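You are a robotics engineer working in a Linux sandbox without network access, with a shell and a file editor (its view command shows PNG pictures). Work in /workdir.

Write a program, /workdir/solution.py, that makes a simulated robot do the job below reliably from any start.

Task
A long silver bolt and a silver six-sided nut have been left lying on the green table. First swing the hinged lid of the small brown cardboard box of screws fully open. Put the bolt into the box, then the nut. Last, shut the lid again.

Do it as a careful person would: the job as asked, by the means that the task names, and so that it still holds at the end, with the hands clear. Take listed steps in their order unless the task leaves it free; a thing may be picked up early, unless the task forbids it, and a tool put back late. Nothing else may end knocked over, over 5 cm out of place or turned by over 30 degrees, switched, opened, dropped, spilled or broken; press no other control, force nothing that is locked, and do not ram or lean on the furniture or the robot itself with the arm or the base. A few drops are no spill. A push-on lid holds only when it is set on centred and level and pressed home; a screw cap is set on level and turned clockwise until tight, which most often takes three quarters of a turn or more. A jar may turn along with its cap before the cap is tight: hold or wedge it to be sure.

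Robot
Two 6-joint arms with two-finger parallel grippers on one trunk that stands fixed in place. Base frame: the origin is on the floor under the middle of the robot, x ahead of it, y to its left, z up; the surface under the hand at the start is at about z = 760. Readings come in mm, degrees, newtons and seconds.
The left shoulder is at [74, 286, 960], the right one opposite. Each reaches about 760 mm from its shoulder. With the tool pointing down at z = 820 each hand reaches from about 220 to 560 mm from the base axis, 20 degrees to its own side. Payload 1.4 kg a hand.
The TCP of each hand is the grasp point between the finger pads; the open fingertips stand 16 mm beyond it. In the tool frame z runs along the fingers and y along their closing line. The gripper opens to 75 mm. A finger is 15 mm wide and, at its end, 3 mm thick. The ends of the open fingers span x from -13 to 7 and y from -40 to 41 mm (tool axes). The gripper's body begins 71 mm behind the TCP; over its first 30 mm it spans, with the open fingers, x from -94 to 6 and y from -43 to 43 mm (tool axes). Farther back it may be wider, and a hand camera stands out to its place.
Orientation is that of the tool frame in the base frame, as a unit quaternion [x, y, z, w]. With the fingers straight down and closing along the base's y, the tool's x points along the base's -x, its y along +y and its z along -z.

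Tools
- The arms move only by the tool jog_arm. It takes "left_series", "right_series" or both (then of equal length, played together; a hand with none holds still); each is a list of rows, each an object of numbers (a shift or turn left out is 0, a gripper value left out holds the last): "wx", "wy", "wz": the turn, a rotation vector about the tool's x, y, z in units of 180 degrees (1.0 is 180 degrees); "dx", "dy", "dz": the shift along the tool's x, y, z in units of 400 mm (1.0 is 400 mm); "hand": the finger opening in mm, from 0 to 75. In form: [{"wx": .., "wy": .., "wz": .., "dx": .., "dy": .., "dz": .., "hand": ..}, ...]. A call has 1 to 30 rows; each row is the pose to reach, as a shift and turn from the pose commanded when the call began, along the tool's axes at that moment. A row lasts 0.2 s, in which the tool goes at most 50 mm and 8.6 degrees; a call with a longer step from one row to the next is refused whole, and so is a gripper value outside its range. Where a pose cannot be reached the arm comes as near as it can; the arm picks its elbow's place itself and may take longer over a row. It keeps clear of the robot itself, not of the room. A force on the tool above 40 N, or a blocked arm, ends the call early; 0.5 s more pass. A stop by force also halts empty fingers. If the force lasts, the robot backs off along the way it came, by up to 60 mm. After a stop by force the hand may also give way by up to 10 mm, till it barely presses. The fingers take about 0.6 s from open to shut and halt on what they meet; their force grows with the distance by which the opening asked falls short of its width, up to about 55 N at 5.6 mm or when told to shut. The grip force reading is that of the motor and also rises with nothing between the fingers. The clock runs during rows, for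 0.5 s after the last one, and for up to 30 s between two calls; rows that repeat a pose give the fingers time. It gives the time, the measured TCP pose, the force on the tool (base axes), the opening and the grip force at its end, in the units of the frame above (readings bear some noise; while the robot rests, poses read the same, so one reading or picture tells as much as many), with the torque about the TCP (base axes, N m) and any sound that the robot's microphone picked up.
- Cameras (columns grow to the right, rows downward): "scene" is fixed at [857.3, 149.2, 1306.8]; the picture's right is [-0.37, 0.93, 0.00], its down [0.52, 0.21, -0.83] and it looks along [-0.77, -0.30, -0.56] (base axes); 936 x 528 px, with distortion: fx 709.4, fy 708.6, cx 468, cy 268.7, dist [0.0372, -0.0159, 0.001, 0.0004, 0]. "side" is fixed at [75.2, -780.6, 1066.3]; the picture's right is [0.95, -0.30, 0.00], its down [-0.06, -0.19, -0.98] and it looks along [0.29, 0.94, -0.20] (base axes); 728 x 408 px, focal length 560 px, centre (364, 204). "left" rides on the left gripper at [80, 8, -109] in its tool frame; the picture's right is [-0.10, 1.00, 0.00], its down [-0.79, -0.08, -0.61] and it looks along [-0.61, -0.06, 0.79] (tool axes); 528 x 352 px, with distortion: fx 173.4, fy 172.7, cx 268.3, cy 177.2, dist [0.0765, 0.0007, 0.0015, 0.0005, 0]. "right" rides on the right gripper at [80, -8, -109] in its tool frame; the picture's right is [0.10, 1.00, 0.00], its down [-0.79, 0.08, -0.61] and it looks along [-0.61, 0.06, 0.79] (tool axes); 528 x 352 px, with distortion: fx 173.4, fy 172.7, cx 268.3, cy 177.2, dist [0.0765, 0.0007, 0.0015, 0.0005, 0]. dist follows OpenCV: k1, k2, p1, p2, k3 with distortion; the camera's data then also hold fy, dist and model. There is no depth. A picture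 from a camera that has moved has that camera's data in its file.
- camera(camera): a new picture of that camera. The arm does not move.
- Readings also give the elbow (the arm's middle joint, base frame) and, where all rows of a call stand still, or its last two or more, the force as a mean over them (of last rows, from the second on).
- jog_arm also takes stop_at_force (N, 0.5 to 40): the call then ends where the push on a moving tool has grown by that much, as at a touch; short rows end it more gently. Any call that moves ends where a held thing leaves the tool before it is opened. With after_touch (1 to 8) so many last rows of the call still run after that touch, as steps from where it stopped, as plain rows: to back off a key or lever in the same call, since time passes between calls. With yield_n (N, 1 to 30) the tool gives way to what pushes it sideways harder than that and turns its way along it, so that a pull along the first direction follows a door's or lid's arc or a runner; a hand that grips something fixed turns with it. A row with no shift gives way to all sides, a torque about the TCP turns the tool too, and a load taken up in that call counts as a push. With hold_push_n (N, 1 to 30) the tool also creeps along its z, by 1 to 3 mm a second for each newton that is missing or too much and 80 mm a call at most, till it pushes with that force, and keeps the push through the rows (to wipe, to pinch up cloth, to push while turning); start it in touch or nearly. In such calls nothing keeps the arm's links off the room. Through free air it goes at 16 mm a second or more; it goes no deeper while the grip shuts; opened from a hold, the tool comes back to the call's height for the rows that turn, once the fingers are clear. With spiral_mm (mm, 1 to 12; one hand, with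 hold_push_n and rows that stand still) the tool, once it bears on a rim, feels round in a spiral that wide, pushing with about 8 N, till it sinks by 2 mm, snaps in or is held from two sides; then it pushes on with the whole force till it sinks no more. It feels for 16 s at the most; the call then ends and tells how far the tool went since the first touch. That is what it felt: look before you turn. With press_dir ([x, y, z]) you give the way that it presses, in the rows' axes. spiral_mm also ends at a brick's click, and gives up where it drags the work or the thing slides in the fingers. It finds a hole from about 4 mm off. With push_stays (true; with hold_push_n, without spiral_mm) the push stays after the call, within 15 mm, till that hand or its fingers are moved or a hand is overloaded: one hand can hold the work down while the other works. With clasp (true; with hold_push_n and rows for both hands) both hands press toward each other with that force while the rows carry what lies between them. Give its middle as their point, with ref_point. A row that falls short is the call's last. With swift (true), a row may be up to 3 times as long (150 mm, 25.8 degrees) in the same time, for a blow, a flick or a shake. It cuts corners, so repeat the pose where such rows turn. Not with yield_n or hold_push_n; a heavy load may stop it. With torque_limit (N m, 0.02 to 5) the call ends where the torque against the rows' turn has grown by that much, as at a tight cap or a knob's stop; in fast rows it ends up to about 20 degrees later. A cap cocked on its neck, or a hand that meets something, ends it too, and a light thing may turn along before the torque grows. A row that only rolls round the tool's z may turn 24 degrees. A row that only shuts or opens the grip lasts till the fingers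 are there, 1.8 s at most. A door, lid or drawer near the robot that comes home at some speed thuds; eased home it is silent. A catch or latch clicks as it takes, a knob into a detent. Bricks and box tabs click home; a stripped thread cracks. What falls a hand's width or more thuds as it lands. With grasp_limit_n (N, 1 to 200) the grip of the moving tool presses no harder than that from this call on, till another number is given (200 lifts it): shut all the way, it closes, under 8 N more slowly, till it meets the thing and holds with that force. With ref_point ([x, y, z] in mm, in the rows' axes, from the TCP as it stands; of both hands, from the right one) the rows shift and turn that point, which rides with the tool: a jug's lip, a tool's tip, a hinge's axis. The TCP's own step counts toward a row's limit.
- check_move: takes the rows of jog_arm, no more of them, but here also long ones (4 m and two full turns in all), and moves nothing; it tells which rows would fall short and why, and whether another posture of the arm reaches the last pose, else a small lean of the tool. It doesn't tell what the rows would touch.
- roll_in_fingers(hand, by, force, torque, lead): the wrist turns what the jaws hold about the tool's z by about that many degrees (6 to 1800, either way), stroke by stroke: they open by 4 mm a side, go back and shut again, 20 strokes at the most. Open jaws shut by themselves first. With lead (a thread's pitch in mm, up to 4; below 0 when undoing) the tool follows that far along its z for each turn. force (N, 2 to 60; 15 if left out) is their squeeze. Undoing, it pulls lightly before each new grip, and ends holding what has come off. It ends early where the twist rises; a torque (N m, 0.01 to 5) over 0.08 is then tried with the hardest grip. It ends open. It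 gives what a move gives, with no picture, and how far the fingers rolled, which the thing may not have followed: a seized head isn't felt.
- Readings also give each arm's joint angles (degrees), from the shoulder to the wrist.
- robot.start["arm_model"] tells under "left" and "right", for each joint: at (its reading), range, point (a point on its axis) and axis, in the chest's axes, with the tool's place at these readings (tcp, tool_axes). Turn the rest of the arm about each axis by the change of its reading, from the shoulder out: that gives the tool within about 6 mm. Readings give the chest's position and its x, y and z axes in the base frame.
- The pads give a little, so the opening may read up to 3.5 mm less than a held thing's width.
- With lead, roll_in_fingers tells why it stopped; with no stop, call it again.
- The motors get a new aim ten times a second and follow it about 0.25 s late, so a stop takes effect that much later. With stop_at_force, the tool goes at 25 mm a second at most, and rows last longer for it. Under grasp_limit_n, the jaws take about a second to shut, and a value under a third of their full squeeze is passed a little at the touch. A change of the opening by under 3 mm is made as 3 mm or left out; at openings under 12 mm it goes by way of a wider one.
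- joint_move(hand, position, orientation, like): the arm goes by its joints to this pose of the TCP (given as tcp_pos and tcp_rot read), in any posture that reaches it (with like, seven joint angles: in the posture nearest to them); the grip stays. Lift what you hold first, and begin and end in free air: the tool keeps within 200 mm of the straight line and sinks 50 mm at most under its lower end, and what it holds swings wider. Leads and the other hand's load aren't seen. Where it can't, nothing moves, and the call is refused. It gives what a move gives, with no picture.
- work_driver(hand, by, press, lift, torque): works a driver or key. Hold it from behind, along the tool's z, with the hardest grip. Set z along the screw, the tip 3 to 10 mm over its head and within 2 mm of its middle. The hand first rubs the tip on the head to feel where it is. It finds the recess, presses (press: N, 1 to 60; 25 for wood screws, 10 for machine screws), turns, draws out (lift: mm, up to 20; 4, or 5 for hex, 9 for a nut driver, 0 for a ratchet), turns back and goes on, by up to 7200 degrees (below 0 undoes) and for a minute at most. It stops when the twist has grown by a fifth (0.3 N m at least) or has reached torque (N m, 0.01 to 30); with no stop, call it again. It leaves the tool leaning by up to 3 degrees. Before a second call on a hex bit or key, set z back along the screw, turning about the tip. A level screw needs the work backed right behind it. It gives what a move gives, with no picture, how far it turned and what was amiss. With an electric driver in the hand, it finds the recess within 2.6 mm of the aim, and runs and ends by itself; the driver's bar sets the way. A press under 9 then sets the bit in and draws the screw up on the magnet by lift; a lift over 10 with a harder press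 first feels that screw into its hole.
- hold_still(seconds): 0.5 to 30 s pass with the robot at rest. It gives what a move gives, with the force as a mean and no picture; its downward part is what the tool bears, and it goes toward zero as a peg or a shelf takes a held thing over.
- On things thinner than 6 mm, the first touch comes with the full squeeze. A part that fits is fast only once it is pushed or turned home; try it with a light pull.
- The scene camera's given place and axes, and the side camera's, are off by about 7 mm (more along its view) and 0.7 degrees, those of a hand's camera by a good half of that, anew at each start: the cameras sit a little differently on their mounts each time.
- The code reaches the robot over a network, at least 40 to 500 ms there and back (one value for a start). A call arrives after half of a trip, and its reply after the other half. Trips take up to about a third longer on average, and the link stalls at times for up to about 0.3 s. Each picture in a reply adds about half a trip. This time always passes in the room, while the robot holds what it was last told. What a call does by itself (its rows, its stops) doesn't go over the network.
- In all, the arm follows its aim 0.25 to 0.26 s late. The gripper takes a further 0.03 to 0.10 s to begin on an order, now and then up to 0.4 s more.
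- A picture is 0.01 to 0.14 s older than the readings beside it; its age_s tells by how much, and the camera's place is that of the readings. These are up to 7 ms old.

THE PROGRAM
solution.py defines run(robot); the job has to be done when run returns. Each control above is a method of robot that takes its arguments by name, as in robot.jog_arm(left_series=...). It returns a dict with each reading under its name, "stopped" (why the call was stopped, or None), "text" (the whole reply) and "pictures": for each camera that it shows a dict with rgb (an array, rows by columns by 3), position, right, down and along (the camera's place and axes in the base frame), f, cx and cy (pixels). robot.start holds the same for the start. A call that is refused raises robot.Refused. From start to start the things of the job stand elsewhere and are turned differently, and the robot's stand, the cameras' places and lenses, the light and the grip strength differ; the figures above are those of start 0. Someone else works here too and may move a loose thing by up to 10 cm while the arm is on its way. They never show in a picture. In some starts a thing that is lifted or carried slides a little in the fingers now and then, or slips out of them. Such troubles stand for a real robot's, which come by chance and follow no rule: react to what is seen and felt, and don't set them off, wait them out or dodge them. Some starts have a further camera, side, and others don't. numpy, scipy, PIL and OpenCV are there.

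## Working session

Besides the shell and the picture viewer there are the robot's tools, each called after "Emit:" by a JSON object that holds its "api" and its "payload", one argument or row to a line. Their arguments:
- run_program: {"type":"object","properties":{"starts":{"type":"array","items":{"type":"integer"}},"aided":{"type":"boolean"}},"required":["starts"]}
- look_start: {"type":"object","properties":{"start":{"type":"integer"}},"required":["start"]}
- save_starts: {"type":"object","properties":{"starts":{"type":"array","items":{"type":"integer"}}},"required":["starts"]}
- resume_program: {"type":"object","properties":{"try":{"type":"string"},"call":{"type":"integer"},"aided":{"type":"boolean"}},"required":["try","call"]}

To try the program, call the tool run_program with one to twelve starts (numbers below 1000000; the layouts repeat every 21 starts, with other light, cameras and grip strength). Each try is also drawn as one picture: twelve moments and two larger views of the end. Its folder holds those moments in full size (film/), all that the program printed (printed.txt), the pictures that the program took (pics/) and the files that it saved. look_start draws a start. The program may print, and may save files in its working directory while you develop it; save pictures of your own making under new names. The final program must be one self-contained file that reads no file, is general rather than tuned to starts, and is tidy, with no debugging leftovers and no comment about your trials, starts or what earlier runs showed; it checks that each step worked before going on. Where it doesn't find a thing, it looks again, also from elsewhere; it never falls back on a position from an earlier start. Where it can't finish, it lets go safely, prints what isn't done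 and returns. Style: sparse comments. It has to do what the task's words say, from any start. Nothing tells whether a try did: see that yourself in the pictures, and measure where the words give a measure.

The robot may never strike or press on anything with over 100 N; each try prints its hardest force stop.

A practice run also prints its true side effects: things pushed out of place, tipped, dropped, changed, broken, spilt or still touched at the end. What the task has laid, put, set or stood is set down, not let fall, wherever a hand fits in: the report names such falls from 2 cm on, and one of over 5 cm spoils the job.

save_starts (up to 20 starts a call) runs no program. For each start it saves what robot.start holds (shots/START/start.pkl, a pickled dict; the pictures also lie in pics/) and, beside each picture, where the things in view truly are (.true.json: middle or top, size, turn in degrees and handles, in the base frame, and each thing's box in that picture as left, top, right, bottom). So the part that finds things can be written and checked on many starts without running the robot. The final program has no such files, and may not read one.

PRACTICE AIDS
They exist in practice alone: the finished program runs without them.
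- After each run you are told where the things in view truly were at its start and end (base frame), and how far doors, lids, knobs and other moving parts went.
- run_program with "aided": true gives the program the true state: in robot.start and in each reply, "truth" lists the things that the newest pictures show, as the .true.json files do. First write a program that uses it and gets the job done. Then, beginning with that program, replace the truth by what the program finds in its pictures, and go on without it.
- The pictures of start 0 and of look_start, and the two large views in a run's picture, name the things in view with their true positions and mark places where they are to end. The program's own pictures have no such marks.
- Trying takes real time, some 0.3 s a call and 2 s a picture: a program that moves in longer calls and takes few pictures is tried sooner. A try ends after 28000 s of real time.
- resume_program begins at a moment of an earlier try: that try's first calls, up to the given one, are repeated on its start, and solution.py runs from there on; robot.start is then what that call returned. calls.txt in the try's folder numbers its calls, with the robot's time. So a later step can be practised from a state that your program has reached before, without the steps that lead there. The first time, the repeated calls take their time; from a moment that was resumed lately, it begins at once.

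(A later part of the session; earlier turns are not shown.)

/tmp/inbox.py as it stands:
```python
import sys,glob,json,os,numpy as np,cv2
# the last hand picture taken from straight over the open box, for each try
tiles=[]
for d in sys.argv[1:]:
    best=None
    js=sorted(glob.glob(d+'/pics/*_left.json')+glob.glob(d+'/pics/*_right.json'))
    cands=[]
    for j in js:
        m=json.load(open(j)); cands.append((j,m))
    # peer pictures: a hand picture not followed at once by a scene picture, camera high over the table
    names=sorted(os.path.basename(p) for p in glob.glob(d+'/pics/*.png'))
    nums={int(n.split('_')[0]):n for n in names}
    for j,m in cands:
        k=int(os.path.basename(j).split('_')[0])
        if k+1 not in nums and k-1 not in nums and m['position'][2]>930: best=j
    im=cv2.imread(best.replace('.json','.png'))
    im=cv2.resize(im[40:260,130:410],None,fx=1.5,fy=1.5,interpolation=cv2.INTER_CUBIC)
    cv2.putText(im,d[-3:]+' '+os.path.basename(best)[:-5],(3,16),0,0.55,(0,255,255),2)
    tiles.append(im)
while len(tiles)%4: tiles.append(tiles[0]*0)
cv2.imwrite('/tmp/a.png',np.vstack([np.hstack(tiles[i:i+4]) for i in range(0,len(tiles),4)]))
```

View /tmp/a.png

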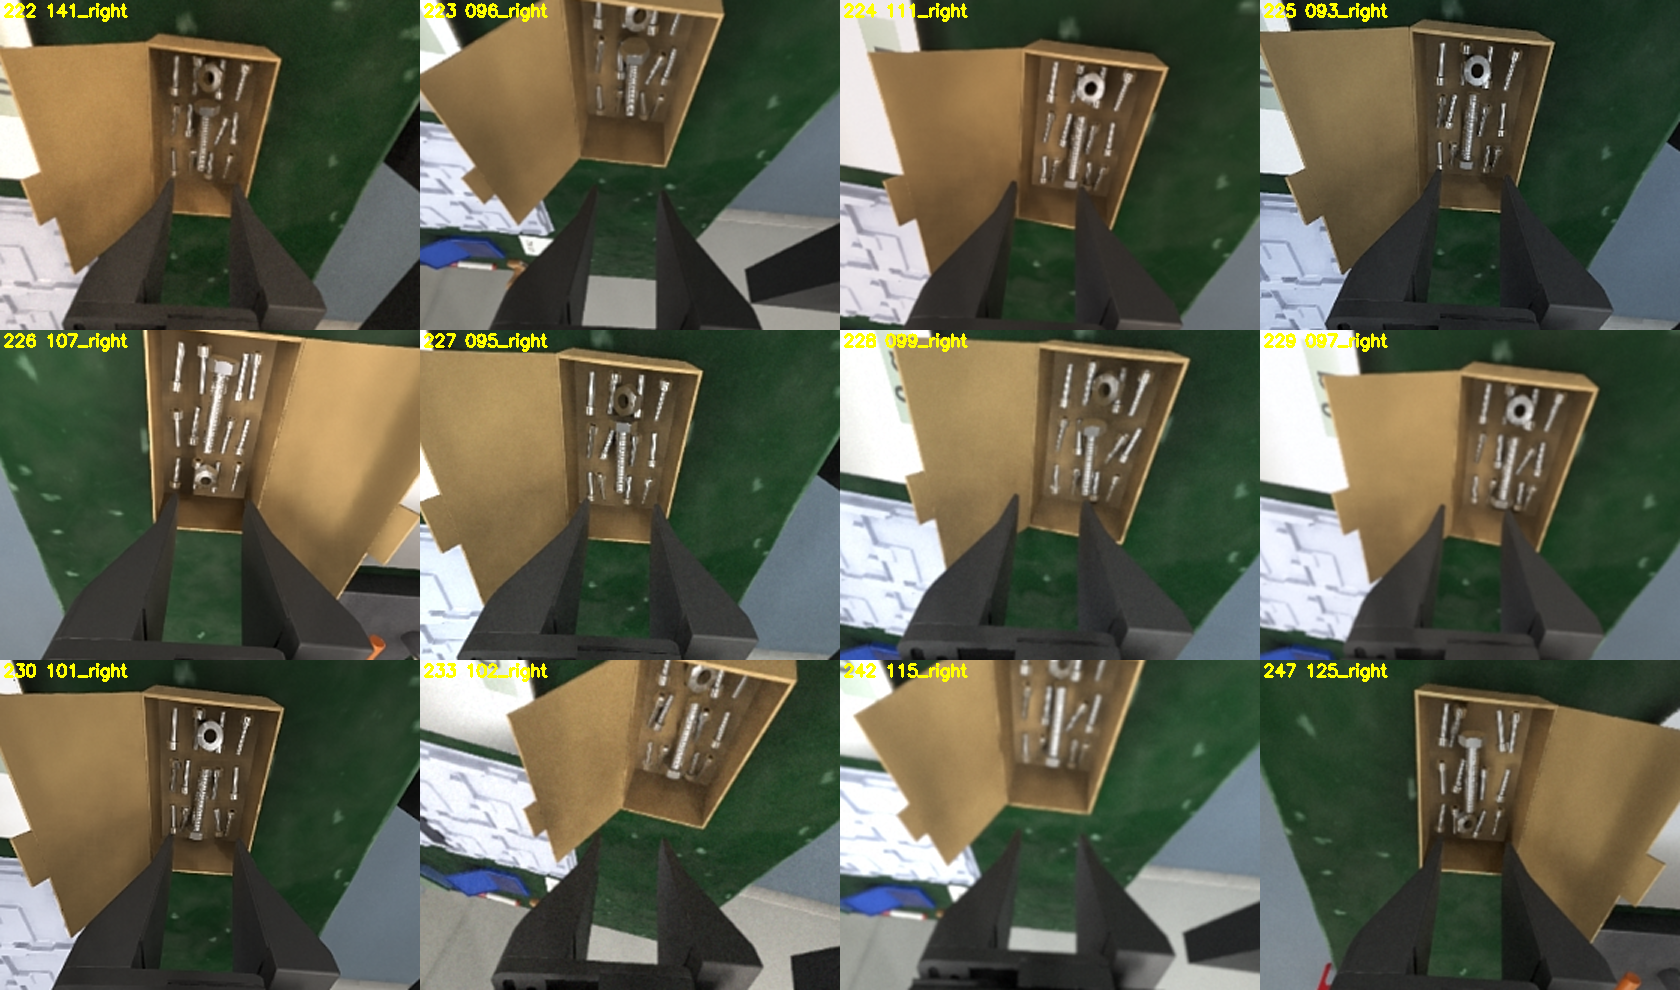

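Emit:
{"api": "run_program", "payload": {
  "starts": [420,421,422,423,424,425,426,427,428,429,430,431],
  "aided": false
}}

```text
start 420: the program ran to its end; ended at 211 s after 128 calls; force stops 0; side effects: none; picture: runs/029_start420/film.png
truly, at the start (base frame, mm): screw box lid middle [429.0, -50.0, 811.0], turned to -0.0 degrees (shut 0.0, open 115.0); spare bolt middle [322.0, 33.0, 769.0], turned 78.0 degrees; box of screws top [430.0, -50.0, 761.0], turned -90.0 degrees; spare nut middle [328.0, -259.0, 764.0], turned -26.0 degrees; gauge zero key middle [569.0, -250.0, 921.0], slid to -0.0 (shut 0.0, open 2.0); box of screws middle [430.0, -50.0, 785.0], turned -90.0 degrees; orange gauge lifter middle [588.0, -225.0, 828.0], slid to -0.0 (shut 0.0, open 20.0); small steel-top scale tare button middle [564.0, -130.0, 779.0], slid to -0.0 (shut 0.0, open 2.0); thickness gauge middle [625.0, -250.0, 855.0], turned -90.0 degrees; small steel-top scale middle [650.0, -75.0, 769.0], turned -90.0 degrees
truly, at the end (base frame, mm): screw box lid middle [429.0, -50.0, 811.0], turned to -0.0 degrees (shut 0.0, open 115.0); box of screws top [430.0, -50.0, 761.0], turned -90.0 degrees; gauge zero key middle [569.0, -250.0, 921.0], slid to -0.0 (shut 0.0, open 2.0); orange gauge lifter middle [588.0, -225.0, 828.0], slid to -0.0 (shut 0.0, open 20.0); box of screws middle [430.0, -50.0, 785.0], turned -90.0 degrees; thickness gauge middle [625.0, -250.0, 855.0], turned -90.0 degrees; lot card middle [585.0, 410.0, 760.0], turned -97.0 degrees; small steel-top scale tare button middle [564.0, -130.0, 779.0], slid to -0.0 (shut 0.0, open 2.0); insulating tape strip middle [552.0, 515.0, 763.0], turned -90.0 degrees; tape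 liner plate middle [563.0, 538.0, 761.0], turned -90.0 degrees; insulating tape strip middle [552.0, 561.0, 763.0], turned -90.0 degrees; blue tester clamp middle [664.0, -461.0, 816.0], turned to 61.9 degrees (shut 0.0, open 62.0); small steel-top scale middle [650.0, -75.0, 769.0], turned -90.0 degrees; rubber stamp middle [665.0, 545.0, 799.0], turned -76.0 degrees
truly, parts that move: screw box lid turns from 0 (shut) to 115 (open) degrees: -0 at the start, -0 to 118.5 on the way, -0 at the end; gauge zero key slides from 0 (shut) to 2 (open) mm: -0 at the start, -0 to -0 on the way, -0 at the end; orange gauge lifter slides from 0 (shut) to 20 (open) mm: -0 at the start, -0 to -0 on the way, -0 at the end; small steel-top scale tare button slides from 0 (shut) to 2 (open) mm: -0 at the start, -0 to -0 on the way, -0 at the end; blue tester clamp turns from 0 (shut) to 62 (open) degrees: 61.9 at the start, 61.9 to 61.9 on the way, 61.9 at the end
Done: the bolt and the nut are in the box, and its lid is shut.

start 421: the program ran to its end; ended at 202 s after 114 calls; force stops 0; side effects: none; picture: runs/029_start421/film.png
truly, at the start (base frame, mm): screw box lid middle [429.0, 50.0, 811.0], turned to -0.0 degrees (shut 0.0, open 115.0); spare bolt middle [479.0, 240.0, 769.0], turned 57.0 degrees; box of screws top [430.0, 50.0, 761.0], turned -90.0 degrees; spare nut middle [349.0, -95.0, 764.0], turned -154.0 degrees; box of screws middle [430.0, 50.0, 785.0], turned -90.0 degrees; gauge zero key middle [569.0, -150.0, 921.0], slid to -0.0 (shut 0.0, open 2.0); orange gauge lifter middle [588.0, -125.0, 828.0], slid to -0.0 (shut 0.0, open 20.0); small steel-top scale tare button middle [564.0, -30.0, 779.0], slid to -0.0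 (shut 0.0, open 2.0); thickness gauge middle [625.0, -150.0, 855.0], turned -90.0 degrees
truly, at the end (base frame, mm): screw box lid middle [430.0, 49.0, 811.0], turned to -0.0 degrees (shut 0.0, open 115.0); box of screws top [431.0, 49.0, 761.0], turned -90.0 degrees; gauge zero key middle [569.0, -150.0, 921.0], slid to -0.0 (shut 0.0, open 2.0); box of screws middle [431.0, 49.0, 785.0], turned -90.0 degrees; orange gauge lifter middle [588.0, -125.0, 828.0], slid to -0.0 (shut 0.0, open 20.0); blue tester clamp middle [664.0, -361.0, 816.0], turned to 61.9 degrees (shut 0.0, open 62.0); lot card middle [585.0, 510.0, 760.0], turned -97.0 degrees; thickness gauge middle [625.0, -150.0, 855.0], turned -90.0 degrees; small steel-top scale tare button middle [564.0, -30.0, 779.0], slid to -0.0 (shut 0.0, open 2.0); insulating tape strip middle [552.0, 615.0, 763.0], turned -90.0 degrees; cell tray middle [705.0, 275.0, 766.0], turned -90.0 degrees; battery cell middle [375.0, -725.0, 862.0], turned -88.0 degrees; battery cell middle [277.0, -727.0, 862.0], turned -88.0 degrees; tape liner plate middle [563.0, 638.0, 761.0], turned -90.0 degrees
truly, parts that move: screw box lid turns from 0 (shut) to 115 (open) degrees: -0 at the start, -0 to 118.3 on the way, -0 at the end; gauge zero key slides from 0 (shut) to 2 (open) mm: -0 at the start, -0 to -0 on the way, -0 at the end; orange gauge lifter slides from 0 (shut) to 20 (open) mm: -0 at the start, -0 to -0 on the way, -0 at the end; small steel-top scale tare button slides from 0 (shut) to 2 (open) mm: -0 at the start, -0 to -0 on the way, -0 at the end; blue tester clamp turns from 0 (shut) to 62 (open) degrees: 61.9 at the start, 61.9 to 61.9 on the way, 61.9 at the end
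Done: the bolt and the nut are in the box, and its lid is shut.

start 422: the program ran to its end; ended at 224 s after 141 calls; force stops 0; side effects: none; picture: runs/029_start422/film.png
truly, at the start (base frame, mm): screw box lid middle [479.0, 50.0, 811.0], turned to -0.0 degrees (shut 0.0, open 115.0); spare bolt middle [388.0, 259.0, 769.0], turned -40.0 degrees; box of screws top [480.0, 50.0, 761.0], turned -90.0 degrees; spare nut middle [427.0, -144.0, 764.0], turned 170.0 degrees; box of screws middle [480.0, 50.0, 785.0], turned -90.0 degrees; gauge zero key middle [619.0, -150.0, 921.0], slid to -0.0 (shut 0.0, open 2.0); orange gauge lifter middle [638.0, -125.0, 828.0], slid to -0.0 (shut 0.0, open 20.0); small steel-top scale tare button middle [614.0, -30.0, 779.0], slid to -0.0 (shut 0.0, open 2.0); thickness gauge middle [675.0, -150.0, 855.0], turned -90.0 degrees
truly, at the end (base frame, mm): screw box lid middle [479.0, 50.0, 811.0], turned to -0.0 degrees (shut 0.0, open 115.0); box of screws top [480.0, 50.0, 761.0], turned -90.0 degrees; gauge zero key middle [619.0, -150.0, 921.0], slid to -0.0 (shut 0.0, open 2.0); box of screws middle [480.0, 50.0, 785.0], turned -90.0 degrees; orange gauge lifter middle [638.0, -125.0, 828.0], slid to -0.0 (shut 0.0, open 20.0); lot card middle [635.0, 510.0, 760.0], turned -97.0 degrees; thickness gauge middle [675.0, -150.0, 855.0], turned -90.0 degrees; blue tester clamp middle [714.0, -361.0, 816.0], turned to 61.9 degrees (shut 0.0, open 62.0)
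truly, parts that move: screw box lid turns from 0 (shut) to 115 (open) degrees: -0 at the start, -0 to 116.7 on the way, -0 at the end; gauge zero key slides from 0 (shut) to 2 (open) mm: -0 at the start, -0 to -0 on the way, -0 at the end; orange gauge lifter slides from 0 (shut) to 20 (open) mm: -0 at the start, -0 to -0 on the way, -0 at the end; small steel-top scale tare button slides from 0 (shut) to 2 (open) mm: -0 at the start, -0 to -0 on the way, -0 at the end; blue tester clamp turns from 0 (shut) to 62 (open) degrees: 61.9 at the start, 61.9 to 61.9 on the way, 61.9 at the end
Done: the bolt and the nut are in the box, and its lid is shut.

start 423: the program ran to its end; ended at 189 s after 102 calls; force stops 0; side effects: none; picture: runs/029_start423/film.png
truly, at the start (base frame, mm): screw box lid middle [429.0, -50.0, 811.0], turned to -0.0 degrees (shut 0.0, open 115.0); spare bolt middle [382.0, 127.0, 769.0], turned 163.0 degrees; spare nut middle [438.0, -221.0, 764.0], turned 167.0 degrees; box of screws middle [430.0, -50.0, 785.0], turned -90.0 degrees; orange gauge lifter middle [588.0, -225.0, 828.0], slid to -0.0 (shut 0.0, open 20.0); small steel-top scale tare button middle [564.0, -130.0, 779.0], slid to -0.0 (shut 0.0, open 2.0); thickness gauge middle [625.0, -250.0, 855.0], turned -90.0 degrees; small steel-top scale middle [650.0, -75.0, 769.0], turned -90.0 degrees
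truly, at the end (base frame, mm): screw box lid middle [429.0, -50.0, 811.0], turned to -0.0 degrees (shut 0.0, open 115.0); orange gauge lifter middle [588.0, -225.0, 828.0], slid to -0.0 (shut 0.0, open 20.0); box of screws middle [430.0, -50.0, 785.0], turned -90.0 degrees; lot card middle [585.0, 410.0, 760.0], turned -97.0 degrees; thickness gauge middle [625.0, -250.0, 855.0], turned -90.0 degrees; small steel-top scale tare button middle [564.0, -130.0, 779.0], slid to -0.0 (shut 0.0, open 2.0); insulating tape strip middle [552.0, 515.0, 763.0], turned -90.0 degrees; tape liner plate middle [563.0, 538.0, 761.0], turned -90.0 degrees; insulating tape strip middle [552.0, 561.0, 763.0], turned -90.0 degrees; blue tester clamp middle [664.0, -461.0, 816.0], turned to 61.9 degrees (shut 0.0, open 62.0)
truly, parts that move: screw box lid turns from 0 (shut) to 115 (open) degrees: -0 at the start, -0 to 118.4 on the way, -0 at the end; orange gauge lifter slides from 0 (shut) to 20 (open) mm: -0 at the start, -0 to -0 on the way, -0 at the end; small steel-top scale tare button slides from 0 (shut) to 2 (open) mm: -0 at the start, -0 to -0 on the way, -0 at the end; blue tester clamp turns from 0 (shut) to 62 (open) degrees: 61.9 at the start, 61.9 to 61.9 on the way, 61.9 at the end; gauge zero key slides from 0 (shut) to 2 (open) mm: -0 at the start, -0 to -0 on the way, -0 at the end
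Done: the bolt and the nut are in the box, and its lid is shut.

start 424: the program ran to its end; ended at 204 s after 113 calls; force stops 0; side effects: none; picture: runs/029_start424/film.png
truly, at the start (base frame, mm): screw box lid middle [429.0, 0.0, 811.0], turned to -0.0 degrees (shut 0.0, open 115.0); spare bolt middle [350.0, 129.0, 769.0], turned -12.0 degrees; box of screws top [430.0, 0.0, 761.0], turned -90.0 degrees; spare nut middle [426.0, -118.0, 764.0], turned 21.0 degrees; box of screws middle [430.0, 0.0, 785.0], turned -90.0 degrees; gauge zero key middle [569.0, -200.0, 921.0], slid to -0.0 (shut 0.0, open 2.0); small steel-top scale tare button middle [564.0, -80.0, 779.0], slid to -0.0 (shut 0.0, open 2.0); orange gauge lifter middle [588.0, -175.0, 828.0], slid to -0.0 (shut 0.0, open 20.0); thickness gauge middle [625.0, -200.0, 855.0], turned -90.0 degrees; small steel-top scale middle [650.0, -25.0, 769.0], turned -90.0 degrees
truly, at the end (base frame, mm): screw box lid middle [429.0, 0.0, 811.0], turned to -0.0 degrees (shut 0.0, open 115.0); box of screws top [430.0, 0.0, 761.0], turned -90.0 degrees; gauge zero key middle [569.0, -200.0, 921.0], slid to -0.0 (shut 0.0, open 2.0); orange gauge lifter middle [588.0, -175.0, 828.0], slid to -0.0 (shut 0.0, open 20.0); thickness gauge middle [625.0, -200.0, 855.0], turned -90.0 degrees; lot card middle [585.0, 460.0, 760.0], turned -97.0 degrees; box of screws middle [430.0, 0.0, 785.0], turned -90.0 degrees; small steel-top scale tare button middle [564.0, -80.0, 779.0], slid to -0.0 (shut 0.0, open 2.0); blue tester clamp middle [664.0, -411.0, 816.0], turned to 61.9 degrees (shut 0.0, open 62.0); insulating tape strip middle [552.0, 565.0, 763.0], turned -90.0 degrees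; tape liner plate middle [563.0, 588.0, 761.0], turned -90.0 degrees; insulating tape strip middle [552.0, 611.0, 763.0], turned -90.0 degrees; cell tray middle [705.0, 225.0, 766.0], turned -90.0 degrees
truly, parts that move: screw box lid turns from 0 (shut) to 115 (open) degrees: -0 at the start, -0 to 115.5 on the way, -0 at the end; gauge zero key slides from 0 (shut) to 2 (open) mm: -0 at the start, -0 to -0 on the way, -0 at the end; small steel-top scale tare button slides from 0 (shut) to 2 (open) mm: -0 at the start, -0 to -0 on the way, -0 at the end; orange gauge lifter slides from 0 (shut) to 20 (open) mm: -0 at the start, -0 to -0 on the way, -0 at the end; blue tester clamp turns from 0 (shut) to 62 (open) degrees: 61.9 at the start, 61.9 to 61.9 on the way, 61.9 at the end; tester power switch turns from -22 (shut) to 22 (open) degrees: 22 at the start, 22 to 22 on the way, 22 at the end; top pedestal drawer slides from 0 (shut) to 455 (open) mm: 0 at the start, 0 to 0 on the way, 0 at the end; cell tabs turns from 0 (shut) to 20 (open) degrees: -0 at the start, -0 to -0 on the way, -0 at the end
Done: the bolt and the nut are in the box, and its lid is shut.

start 425: the program ran to its end; ended at 243 s after 121 calls; force stops 0; side effects: none; picture: runs/029_start425/film.png
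truly, at the start (base frame, mm): screw box lid middle [429.0, 50.0, 811.0], turned to -0.0 degrees (shut 0.0, open 115.0); spare bolt middle [405.0, 154.0, 769.0], turned -53.0 degrees; spare nut middle [330.0, -108.0, 764.0], turned -55.0 degrees; box of screws middle [430.0, 50.0, 785.0], turned -90.0 degrees; gauge zero key middle [569.0, -150.0, 921.0], slid to -0.0 (shut 0.0, open 2.0); orange gauge lifter middle [588.0, -125.0, 828.0], slid to -0.0 (shut 0.0, open 20.0); small steel-top scale tare button middle [564.0, -30.0, 779.0], slid to -0.0 (shut 0.0, open 2.0); thickness gauge middle [625.0, -150.0, 855.0], turned -90.0 degrees
truly, at the end (base frame, mm): screw box lid middle [429.0, 50.0, 811.0], turned to -0.0 degrees (shut 0.0, open 115.0); gauge zero key middle [569.0, -150.0, 921.0], slid to -0.0 (shut 0.0, open 2.0); box of screws middle [430.0, 50.0, 785.0], turned -90.0 degrees; orange gauge lifter middle [588.0, -125.0, 828.0], slid to -0.0 (shut 0.0, open 20.0); blue tester clamp middle [664.0, -361.0, 816.0], turned to 61.9 degrees (shut 0.0, open 62.0); thickness gauge middle [625.0, -150.0, 855.0], turned -90.0 degrees; lot card middle [585.0, 510.0, 760.0], turned -97.0 degrees; small steel-top scale tare button middle [564.0, -30.0, 779.0], slid to -0.0 (shut 0.0, open 2.0); insulating tape strip middle [552.0, 615.0, 763.0], turned -90.0 degrees; battery cell middle [375.0, -725.0, 862.0], turned -88.0 degrees; battery cell middle [277.0, -727.0, 862.0], turned -88.0 degrees
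truly, parts that move: screw box lid turns from 0 (shut) to 115 (open) degrees: -0 at the start, -0 to 116.1 on the way, -0 at the end; gauge zero key slides from 0 (shut) to 2 (open) mm: -0 at the start, -0 to -0 on the way, -0 at the end; orange gauge lifter slides from 0 (shut) to 20 (open) mm: -0 at the start, -0 to -0 on the way, -0 at the end; small steel-top scale tare button slides from 0 (shut) to 2 (open) mm: -0 at the start, -0 to -0 on the way, -0 at the end; blue tester clamp turns from 0 (shut) to 62 (open) degrees: 61.9 at the start, 61.9 to 61.9 on the way, 61.9 at the end
Done: the bolt and the nut are in the box, and its lid is shut.

start 426: the program ran to its end; ended at 247 s after 150 calls; force stops 0; side effects: none; picture: runs/029_start426/film.png
truly, at the start (base frame, mm): screw box lid middle [429.0, 0.0, 811.0], turned to -0.0 degrees (shut 0.0, open 115.0); spare bolt middle [511.0, 43.0, 769.0], turned -77.0 degrees; spare nut middle [467.0, -284.0, 764.0], turned -41.0 degrees; box of screws middle [430.0, 0.0, 785.0], turned -90.0 degrees; gauge zero key middle [569.0, -200.0, 921.0], slid to -0.0 (shut 0.0, open 2.0); orange gauge lifter middle [588.0, -175.0, 828.0], slid to -0.0 (shut 0.0, open 20.0); small steel-top scale tare button middle [564.0, -80.0, 779.0], slid to -0.0 (shut 0.0, open 2.0); thickness gauge middle [625.0, -200.0, 855.0], turned -90.0 degrees; small steel-top scale middle [650.0, -25.0, 769.0], turned -90.0 degrees
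truly, at the end (base frame, mm): screw box lid middle [429.0, 0.0, 811.0], turned to -0.0 degrees (shut 0.0, open 115.0); gauge zero key middle [569.0, -200.0, 921.0], slid to -0.0 (shut 0.0, open 2.0); orange gauge lifter middle [588.0, -175.0, 828.0], slid to -0.0 (shut 0.0, open 20.0); thickness gauge middle [625.0, -200.0, 855.0], turned -90.0 degrees; lot card middle [585.0, 460.0, 760.0], turned -97.0 degrees; box of screws middle [430.0, 0.0, 785.0], turned -90.0 degrees; blue tester clamp middle [664.0, -411.0, 816.0], turned to 61.9 degrees (shut 0.0, open 62.0); small steel-top scale tare button middle [564.0, -80.0, 779.0], slid to -0.0 (shut 0.0, open 2.0); insulating tape strip middle [552.0, 565.0, 763.0], turned -90.0 degrees; tape liner plate middle [563.0, 588.0, 761.0], turned -90.0 degrees; insulating tape strip middle [552.0, 611.0, 763.0], turned -90.0 degrees; cell tray middle [705.0, 225.0, 766.0], turned -90.0 degrees
truly, parts that move: screw box lid turns from 0 (shut) to 115 (open) degrees: -0 at the start, -0 to 115.1 on the way, -0 at the end; gauge zero key slides from 0 (shut) to 2 (open) mm: -0 at the start, -0 to -0 on the way, -0 at the end; orange gauge lifter slides from 0 (shut) to 20 (open) mm: -0 at the start, -0 to -0 on the way, -0 at the end; small steel-top scale tare button slides from 0 (shut) to 2 (open) mm: -0 at the start, -0 to -0 on the way, -0 at the end; blue tester clamp turns from 0 (shut) to 62 (open) degrees: 61.9 at the start, 61.9 to 61.9 on the way, 61.9 at the end; cell tabs turns from 0 (shut) to 20 (open) degrees: -0 at the start, -0 to -0 on the way, -0 at the end; cell tabs turns from 0 (shut) to 20 (open) degrees: -0 at the start, -0 to -0 on the way, -0 at the end; tester power switch turns from -22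 (shut) to 22 (open) degrees: 22 at the start, 22 to 22 on the way, 22 at the end
Done: the bolt and the nut are in the box, and its lid is shut.

start 427: the program ran to its end; ended at 173 s after 102 calls; force stops 0; side effects: none; picture: runs/029_start427/film.png
truly, at the start (base frame, mm): screw box lid middle [429.0, -50.0, 811.0], turned to -0.0 degrees (shut 0.0, open 115.0); spare bolt middle [322.0, 43.0, 769.0], turned 61.0 degrees; box of screws top [430.0, -50.0, 761.0], turned -90.0 degrees; spare nut middle [318.0, -245.0, 764.0], turned -174.0 degrees; box of screws middle [430.0, -50.0, 785.0], turned -90.0 degrees; gauge zero key middle [569.0, -250.0, 921.0], slid to -0.0 (shut 0.0, open 2.0); orange gauge lifter middle [588.0, -225.0, 828.0], slid to -0.0 (shut 0.0, open 20.0); small steel-top scale tare button middle [564.0, -130.0, 779.0], slid to -0.0 (shut 0.0, open 2.0); thickness gauge middle [625.0, -250.0, 855.0], turned -90.0 degrees; small steel-top scale middle [650.0, -75.0, 769.0], turned -90.0 degrees
truly, at the end (base frame, mm): screw box lid middle [429.0, -50.0, 811.0], turned to -0.0 degrees (shut 0.0, open 115.0); box of screws top [430.0, -50.0, 761.0], turned -90.0 degrees; gauge zero key middle [569.0, -250.0, 921.0], slid to -0.0 (shut 0.0, open 2.0); orange gauge lifter middle [588.0, -225.0, 828.0], slid to -0.0 (shut 0.0, open 20.0); box of screws middle [430.0, -50.0, 785.0], turned -90.0 degrees; lot card middle [585.0, 410.0, 760.0], turned -97.0 degrees; thickness gauge middle [625.0, -250.0, 855.0], turned -90.0 degrees; small steel-top scale tare button middle [564.0, -130.0, 779.0], slid to -0.0 (shut 0.0, open 2.0); insulating tape strip middle [552.0, 515.0, 763.0], turned -90.0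 degrees; tape liner plate middle [563.0, 538.0, 761.0], turned -90.0 degrees; insulating tape strip middle [552.0, 561.0, 763.0], turned -90.0 degrees; blue tester clamp middle [664.0, -461.0, 816.0], turned to 61.9 degrees (shut 0.0, open 62.0)
truly, parts that move: screw box lid turns from 0 (shut) to 115 (open) degrees: -0 at the start, -0 to 116 on the way, -0 at the end; gauge zero key slides from 0 (shut) to 2 (open) mm: -0 at the start, -0 to -0 on the way, -0 at the end; orange gauge lifter slides from 0 (shut) to 20 (open) mm: -0 at the start, -0 to -0 on the way, -0 at the end; small steel-top scale tare button slides from 0 (shut) to 2 (open) mm: -0 at the start, -0 to -0 on the way, -0 at the end; blue tester clamp turns from 0 (shut) to 62 (open) degrees: 61.9 at the start, 61.9 to 61.9 on the way, 61.9 at the end
Done: the bolt and the nut are in the box, and its lid is shut.

start 428: the program ran to its end; ended at 206 s after 115 calls; force stops 0; side effects: none; picture: runs/029_start428/film.png
truly, at the start (base frame, mm): screw box lid middle [429.0, 50.0, 811.0], turned to -0.0 degrees (shut 0.0, open 115.0); spare bolt middle [495.0, 170.0, 769.0], turned 61.0 degrees; spare nut middle [318.0, 3.0, 764.0], turned 146.0 degrees; box of screws middle [430.0, 50.0, 785.0], turned -90.0 degrees; gauge zero key middle [569.0, -150.0, 921.0], slid to -0.0 (shut 0.0, open 2.0); orange gauge lifter middle [588.0, -125.0, 828.0], slid to -0.0 (shut 0.0, open 20.0); small steel-top scale tare button middle [564.0, -30.0, 779.0], slid to -0.0 (shut 0.0, open 2.0); thickness gauge middle [625.0, -150.0, 855.0], turned -90.0 degrees; small steel-top scale middle [650.0, 25.0, 769.0], turned -90.0 degrees
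truly, at the end (base frame, mm): screw box lid middle [429.0, 50.0, 811.0], turned to -0.0 degrees (shut 0.0, open 115.0); box of screws middle [430.0, 50.0, 785.0], turned -90.0 degrees; orange gauge lifter middle [588.0, -125.0, 828.0], slid to -0.0 (shut 0.0, open 20.0); blue tester clamp middle [664.0, -361.0, 816.0], turned to 61.9 degrees (shut 0.0, open 62.0); thickness gauge middle [625.0, -150.0, 855.0], turned -90.0 degrees; lot card middle [585.0, 510.0, 760.0], turned -97.0 degrees; tester power switch middle [687.0, -278.0, 801.0], turned to 22.0 degrees (shut -22.0, open 22.0); small steel-top scale tare button middle [564.0, -30.0, 779.0], slid to -0.0 (shut 0.0, open 2.0); insulating tape strip middle [552.0, 615.0, 763.0], turned -90.0 degrees; cell tray middle [705.0, 275.0, 766.0], turned -90.0 degrees
truly, parts that move: screw box lid turns from 0 (shut) to 115 (open) degrees: -0 at the start, -0 to 116.9 on the way, -0 at the end; gauge zero key slides from 0 (shut) to 2 (open) mm: -0 at the start, -0 to -0 on the way, -0 at the end; orange gauge lifter slides from 0 (shut) to 20 (open) mm: -0 at the start, -0 to -0 on the way, -0 at the end; small steel-top scale tare button slides from 0 (shut) to 2 (open) mm: -0 at the start, -0 to -0 on the way, -0 at the end; blue tester clamp turns from 0 (shut) to 62 (open) degrees: 61.9 at the start, 61.9 to 61.9 on the way, 61.9 at the end; tester power switch turns from -22 (shut) to 22 (open) degrees: 22 at the start, 22 to 22 on the way, 22 at the end; cell tabs turns from 0 (shut) to 20 (open) degrees: -0 at the start, -0 to -0 on the way, -0 at the end
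Done: the bolt and the nut are in the box, and its lid is shut.

start 429: the program ran to its end; ended at 191 s after 109 calls; force stops 0; side effects: none; picture: runs/029_start429/film.png
truly, at the start (base frame, mm): screw box lid middle [429.0, 0.0, 811.0], turned to -0.0 degrees (shut 0.0, open 115.0); spare bolt middle [467.0, 89.0, 769.0], turned -159.0 degrees; box of screws top [430.0, 0.0, 761.0], turned -90.0 degrees; spare nut middle [404.0, -161.0, 764.0], turned -101.0 degrees; gauge zero key middle [569.0, -200.0, 921.0], slid to -0.0 (shut 0.0, open 2.0); box of screws middle [430.0, 0.0, 785.0], turned -90.0 degrees; orange gauge lifter middle [588.0, -175.0, 828.0], slid to -0.0 (shut 0.0, open 20.0); small steel-top scale tare button middle [564.0, -80.0, 779.0], slid to -0.0 (shut 0.0, open 2.0); thickness gauge middle [625.0, -200.0, 855.0], turned -90.0 degrees; small steel-top scale middle [650.0, -25.0, 769.0], turned -90.0 degrees
truly, at the end (base frame, mm): screw box lid middle [429.0, 0.0, 811.0], turned to -0.0 degrees (shut 0.0, open 115.0); box of screws top [430.0, 0.0, 761.0], turned -90.0 degrees; gauge zero key middle [569.0, -200.0, 921.0], slid to -0.0 (shut 0.0, open 2.0); orange gauge lifter middle [588.0, -175.0, 828.0], slid to -0.0 (shut 0.0, open 20.0); thickness gauge middle [625.0, -200.0, 855.0], turned -90.0 degrees; lot card middle [585.0, 460.0, 760.0], turned -97.0 degrees; blue tester clamp middle [664.0, -411.0, 816.0], turned to 61.9 degrees (shut 0.0, open 62.0); box of screws middle [430.0, 0.0, 785.0], turned -90.0 degrees; small steel-top scale tare button middle [564.0, -80.0, 779.0], slid to -0.0 (shut 0.0, open 2.0); insulating tape strip middle [552.0, 565.0, 763.0], turned -90.0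 degrees; tape liner plate middle [563.0, 588.0, 761.0], turned -90.0 degrees; insulating tape strip middle [552.0, 611.0, 763.0], turned -90.0 degrees; cell tray middle [705.0, 225.0, 766.0], turned -90.0 degrees
truly, parts that move: screw box lid turns from 0 (shut) to 115 (open) degrees: -0 at the start, -0 to 116.6 on the way, -0 at the end; gauge zero key slides from 0 (shut) to 2 (open) mm: -0 at the start, -0 to -0 on the way, -0 at the end; orange gauge lifter slides from 0 (shut) to 20 (open) mm: -0 at the start, -0 to -0 on the way, -0 at the end; small steel-top scale tare button slides from 0 (shut) to 2 (open) mm: -0 at the start, -0 to -0 on the way, -0 at the end; blue tester clamp turns from 0 (shut) to 62 (open) degrees: 61.9 at the start, 61.9 to 61.9 on the way, 61.9 at the end
Done: the bolt and the nut are in the box, and its lid is shut.

start 430: the program ran to its end; ended at 188 s after 103 calls; force stops 0; side effects: none; picture: runs/029_start430/film.png
truly, at the start (base frame, mm): screw box lid middle [429.0, 0.0, 811.0], turned to -0.0 degrees (shut 0.0, open 115.0); spare bolt middle [340.0, 130.0, 769.0], turned 171.0 degrees; spare nut middle [385.0, -242.0, 764.0], turned 25.0 degrees; box of screws middle [430.0, 0.0, 785.0], turned -90.0 degrees; gauge zero key middle [569.0, -200.0, 921.0], slid to -0.0 (shut 0.0, open 2.0); orange gauge lifter middle [588.0, -175.0, 828.0], slid to -0.0 (shut 0.0, open 20.0); small steel-top scale tare button middle [564.0, -80.0, 779.0], slid to -0.0 (shut 0.0, open 2.0); thickness gauge middle [625.0, -200.0, 855.0], turned -90.0 degrees
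truly, at the end (base frame, mm): screw box lid middle [429.0, 0.0, 811.0], turned to -0.0 degrees (shut 0.0, open 115.0); gauge zero key middle [569.0, -200.0, 921.0], slid to -0.0 (shut 0.0, open 2.0); orange gauge lifter middle [588.0, -175.0, 828.0], slid to -0.0 (shut 0.0, open 20.0); lot card middle [585.0, 460.0, 760.0], turned -97.0 degrees; thickness gauge middle [625.0, -200.0, 855.0], turned -90.0 degrees; box of screws middle [430.0, 0.0, 785.0], turned -90.0 degrees; small steel-top scale tare button middle [564.0, -80.0, 779.0], slid to -0.0 (shut 0.0, open 2.0); blue tester clamp middle [664.0, -411.0, 816.0], turned to 61.9 degrees (shut 0.0, open 62.0); insulating tape strip middle [552.0, 565.0, 763.0], turned -90.0 degrees; tester power switch middle [687.0, -328.0, 801.0], turned to 22.0 degrees (shut -22.0, open 22.0); tape liner plate middle [563.0, 588.0, 761.0], turned -90.0 degrees; insulating tape strip middle [552.0, 611.0, 763.0], turned -90.0 degrees
truly, parts that move: screw box lid turns from 0 (shut) to 115 (open) degrees: -0 at the start, -0 to 118.3 on the way, -0 at the end; gauge zero key slides from 0 (shut) to 2 (open) mm: -0 at the start, -0 to -0 on the way, -0 at the end; orange gauge lifter slides from 0 (shut) to 20 (open) mm: -0 at the start, -0 to -0 on the way, -0 at the end; small steel-top scale tare button slides from 0 (shut) to 2 (open) mm: -0 at the start, -0 to -0 on the way, -0 at the end; blue tester clamp turns from 0 (shut) to 62 (open) degrees: 61.9 at the start, 61.9 to 61.9 on the way, 61.9 at the end; tester power switch turns from -22 (shut) to 22 (open) degrees: 22 at the start, 22 to 22 on the way, 22 at the end
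Done: the bolt and the nut are in the box, and its lid is shut.

start 431: the program ran to its end; ended at 240 s after 142 calls; force stops 0; side effects: none; picture: runs/029_start431/film.png
truly, at the start (base frame, mm): screw box lid middle [479.0, 0.0, 811.0], turned to -0.0 degrees (shut 0.0, open 115.0); spare bolt middle [492.0, 219.0, 769.0], turned 41.0 degrees; spare nut middle [553.0, -113.0, 764.0], turned -91.0 degrees; box of screws middle [480.0, 0.0, 785.0], turned -90.0 degrees; gauge zero key middle [619.0, -200.0, 921.0], slid to -0.0 (shut 0.0, open 2.0); orange gauge lifter middle [638.0, -175.0, 828.0], slid to -0.0 (shut 0.0, open 20.0); small steel-top scale tare button middle [614.0, -80.0, 779.0], slid to -0.0 (shut 0.0, open 2.0); thickness gauge middle [675.0, -200.0, 855.0], turned -90.0 degrees
truly, at the end (base frame, mm): screw box lid middle [479.0, 0.0, 811.0], turned to -0.0 degrees (shut 0.0, open 115.0); gauge zero key middle [619.0, -200.0, 921.0], slid to -0.0 (shut 0.0, open 2.0); box of screws middle [480.0, 0.0, 785.0], turned -90.0 degrees; orange gauge lifter middle [638.0, -175.0, 828.0], slid to -0.0 (shut 0.0, open 20.0); lot card middle [635.0, 460.0, 760.0], turned -97.0 degrees; thickness gauge middle [675.0, -200.0, 855.0], turned -90.0 degrees; insulating tape strip middle [602.0, 565.0, 763.0], turned -90.0 degrees; small steel-top scale tare button middle [614.0, -80.0, 779.0], slid to -0.0 (shut 0.0, open 2.0); blue tester clamp middle [714.0, -411.0, 816.0], turned to 61.9 degrees (shut 0.0, open 62.0)
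truly, parts that move: screw box lid turns from 0 (shut) to 115 (open) degrees: -0 at the start, -0 to 116 on the way, -0 at the end; gauge zero key slides from 0 (shut) to 2 (open) mm: -0 at the start, -0 to -0 on the way, -0 at the end; orange gauge lifter slides from 0 (shut) to 20 (open) mm: -0 at the start, -0 to -0 on the way, -0 at the end; small steel-top scale tare button slides from 0 (shut) to 2 (open) mm: -0 at the start, -0 to -0 on the way, -0 at the end; blue tester clamp turns from 0 (shut) to 62 (open) degrees: 61.9 at the start, 61.9 to 61.9 on the way, 61.9 at the end; top pedestal drawer slides from 0 (shut) to 455 (open) mm: 0 at the start, 0 to 0 on the way, 0 at the end
Done: the bolt and the nut are in the box, and its lid is shut.
```

```bash
cd /workdir; sed -i 's/im\[40:260,130:410\],None,fx=1.5,fy=1.5/im[0:240,140:400],None,fx=1.25,fy=1.25/' /tmp/inbox.py; python /tmp/inbox.py runs/029_start4*; cp /tmp/a.png /tmp/in029.png
```

```text
(no output)
```

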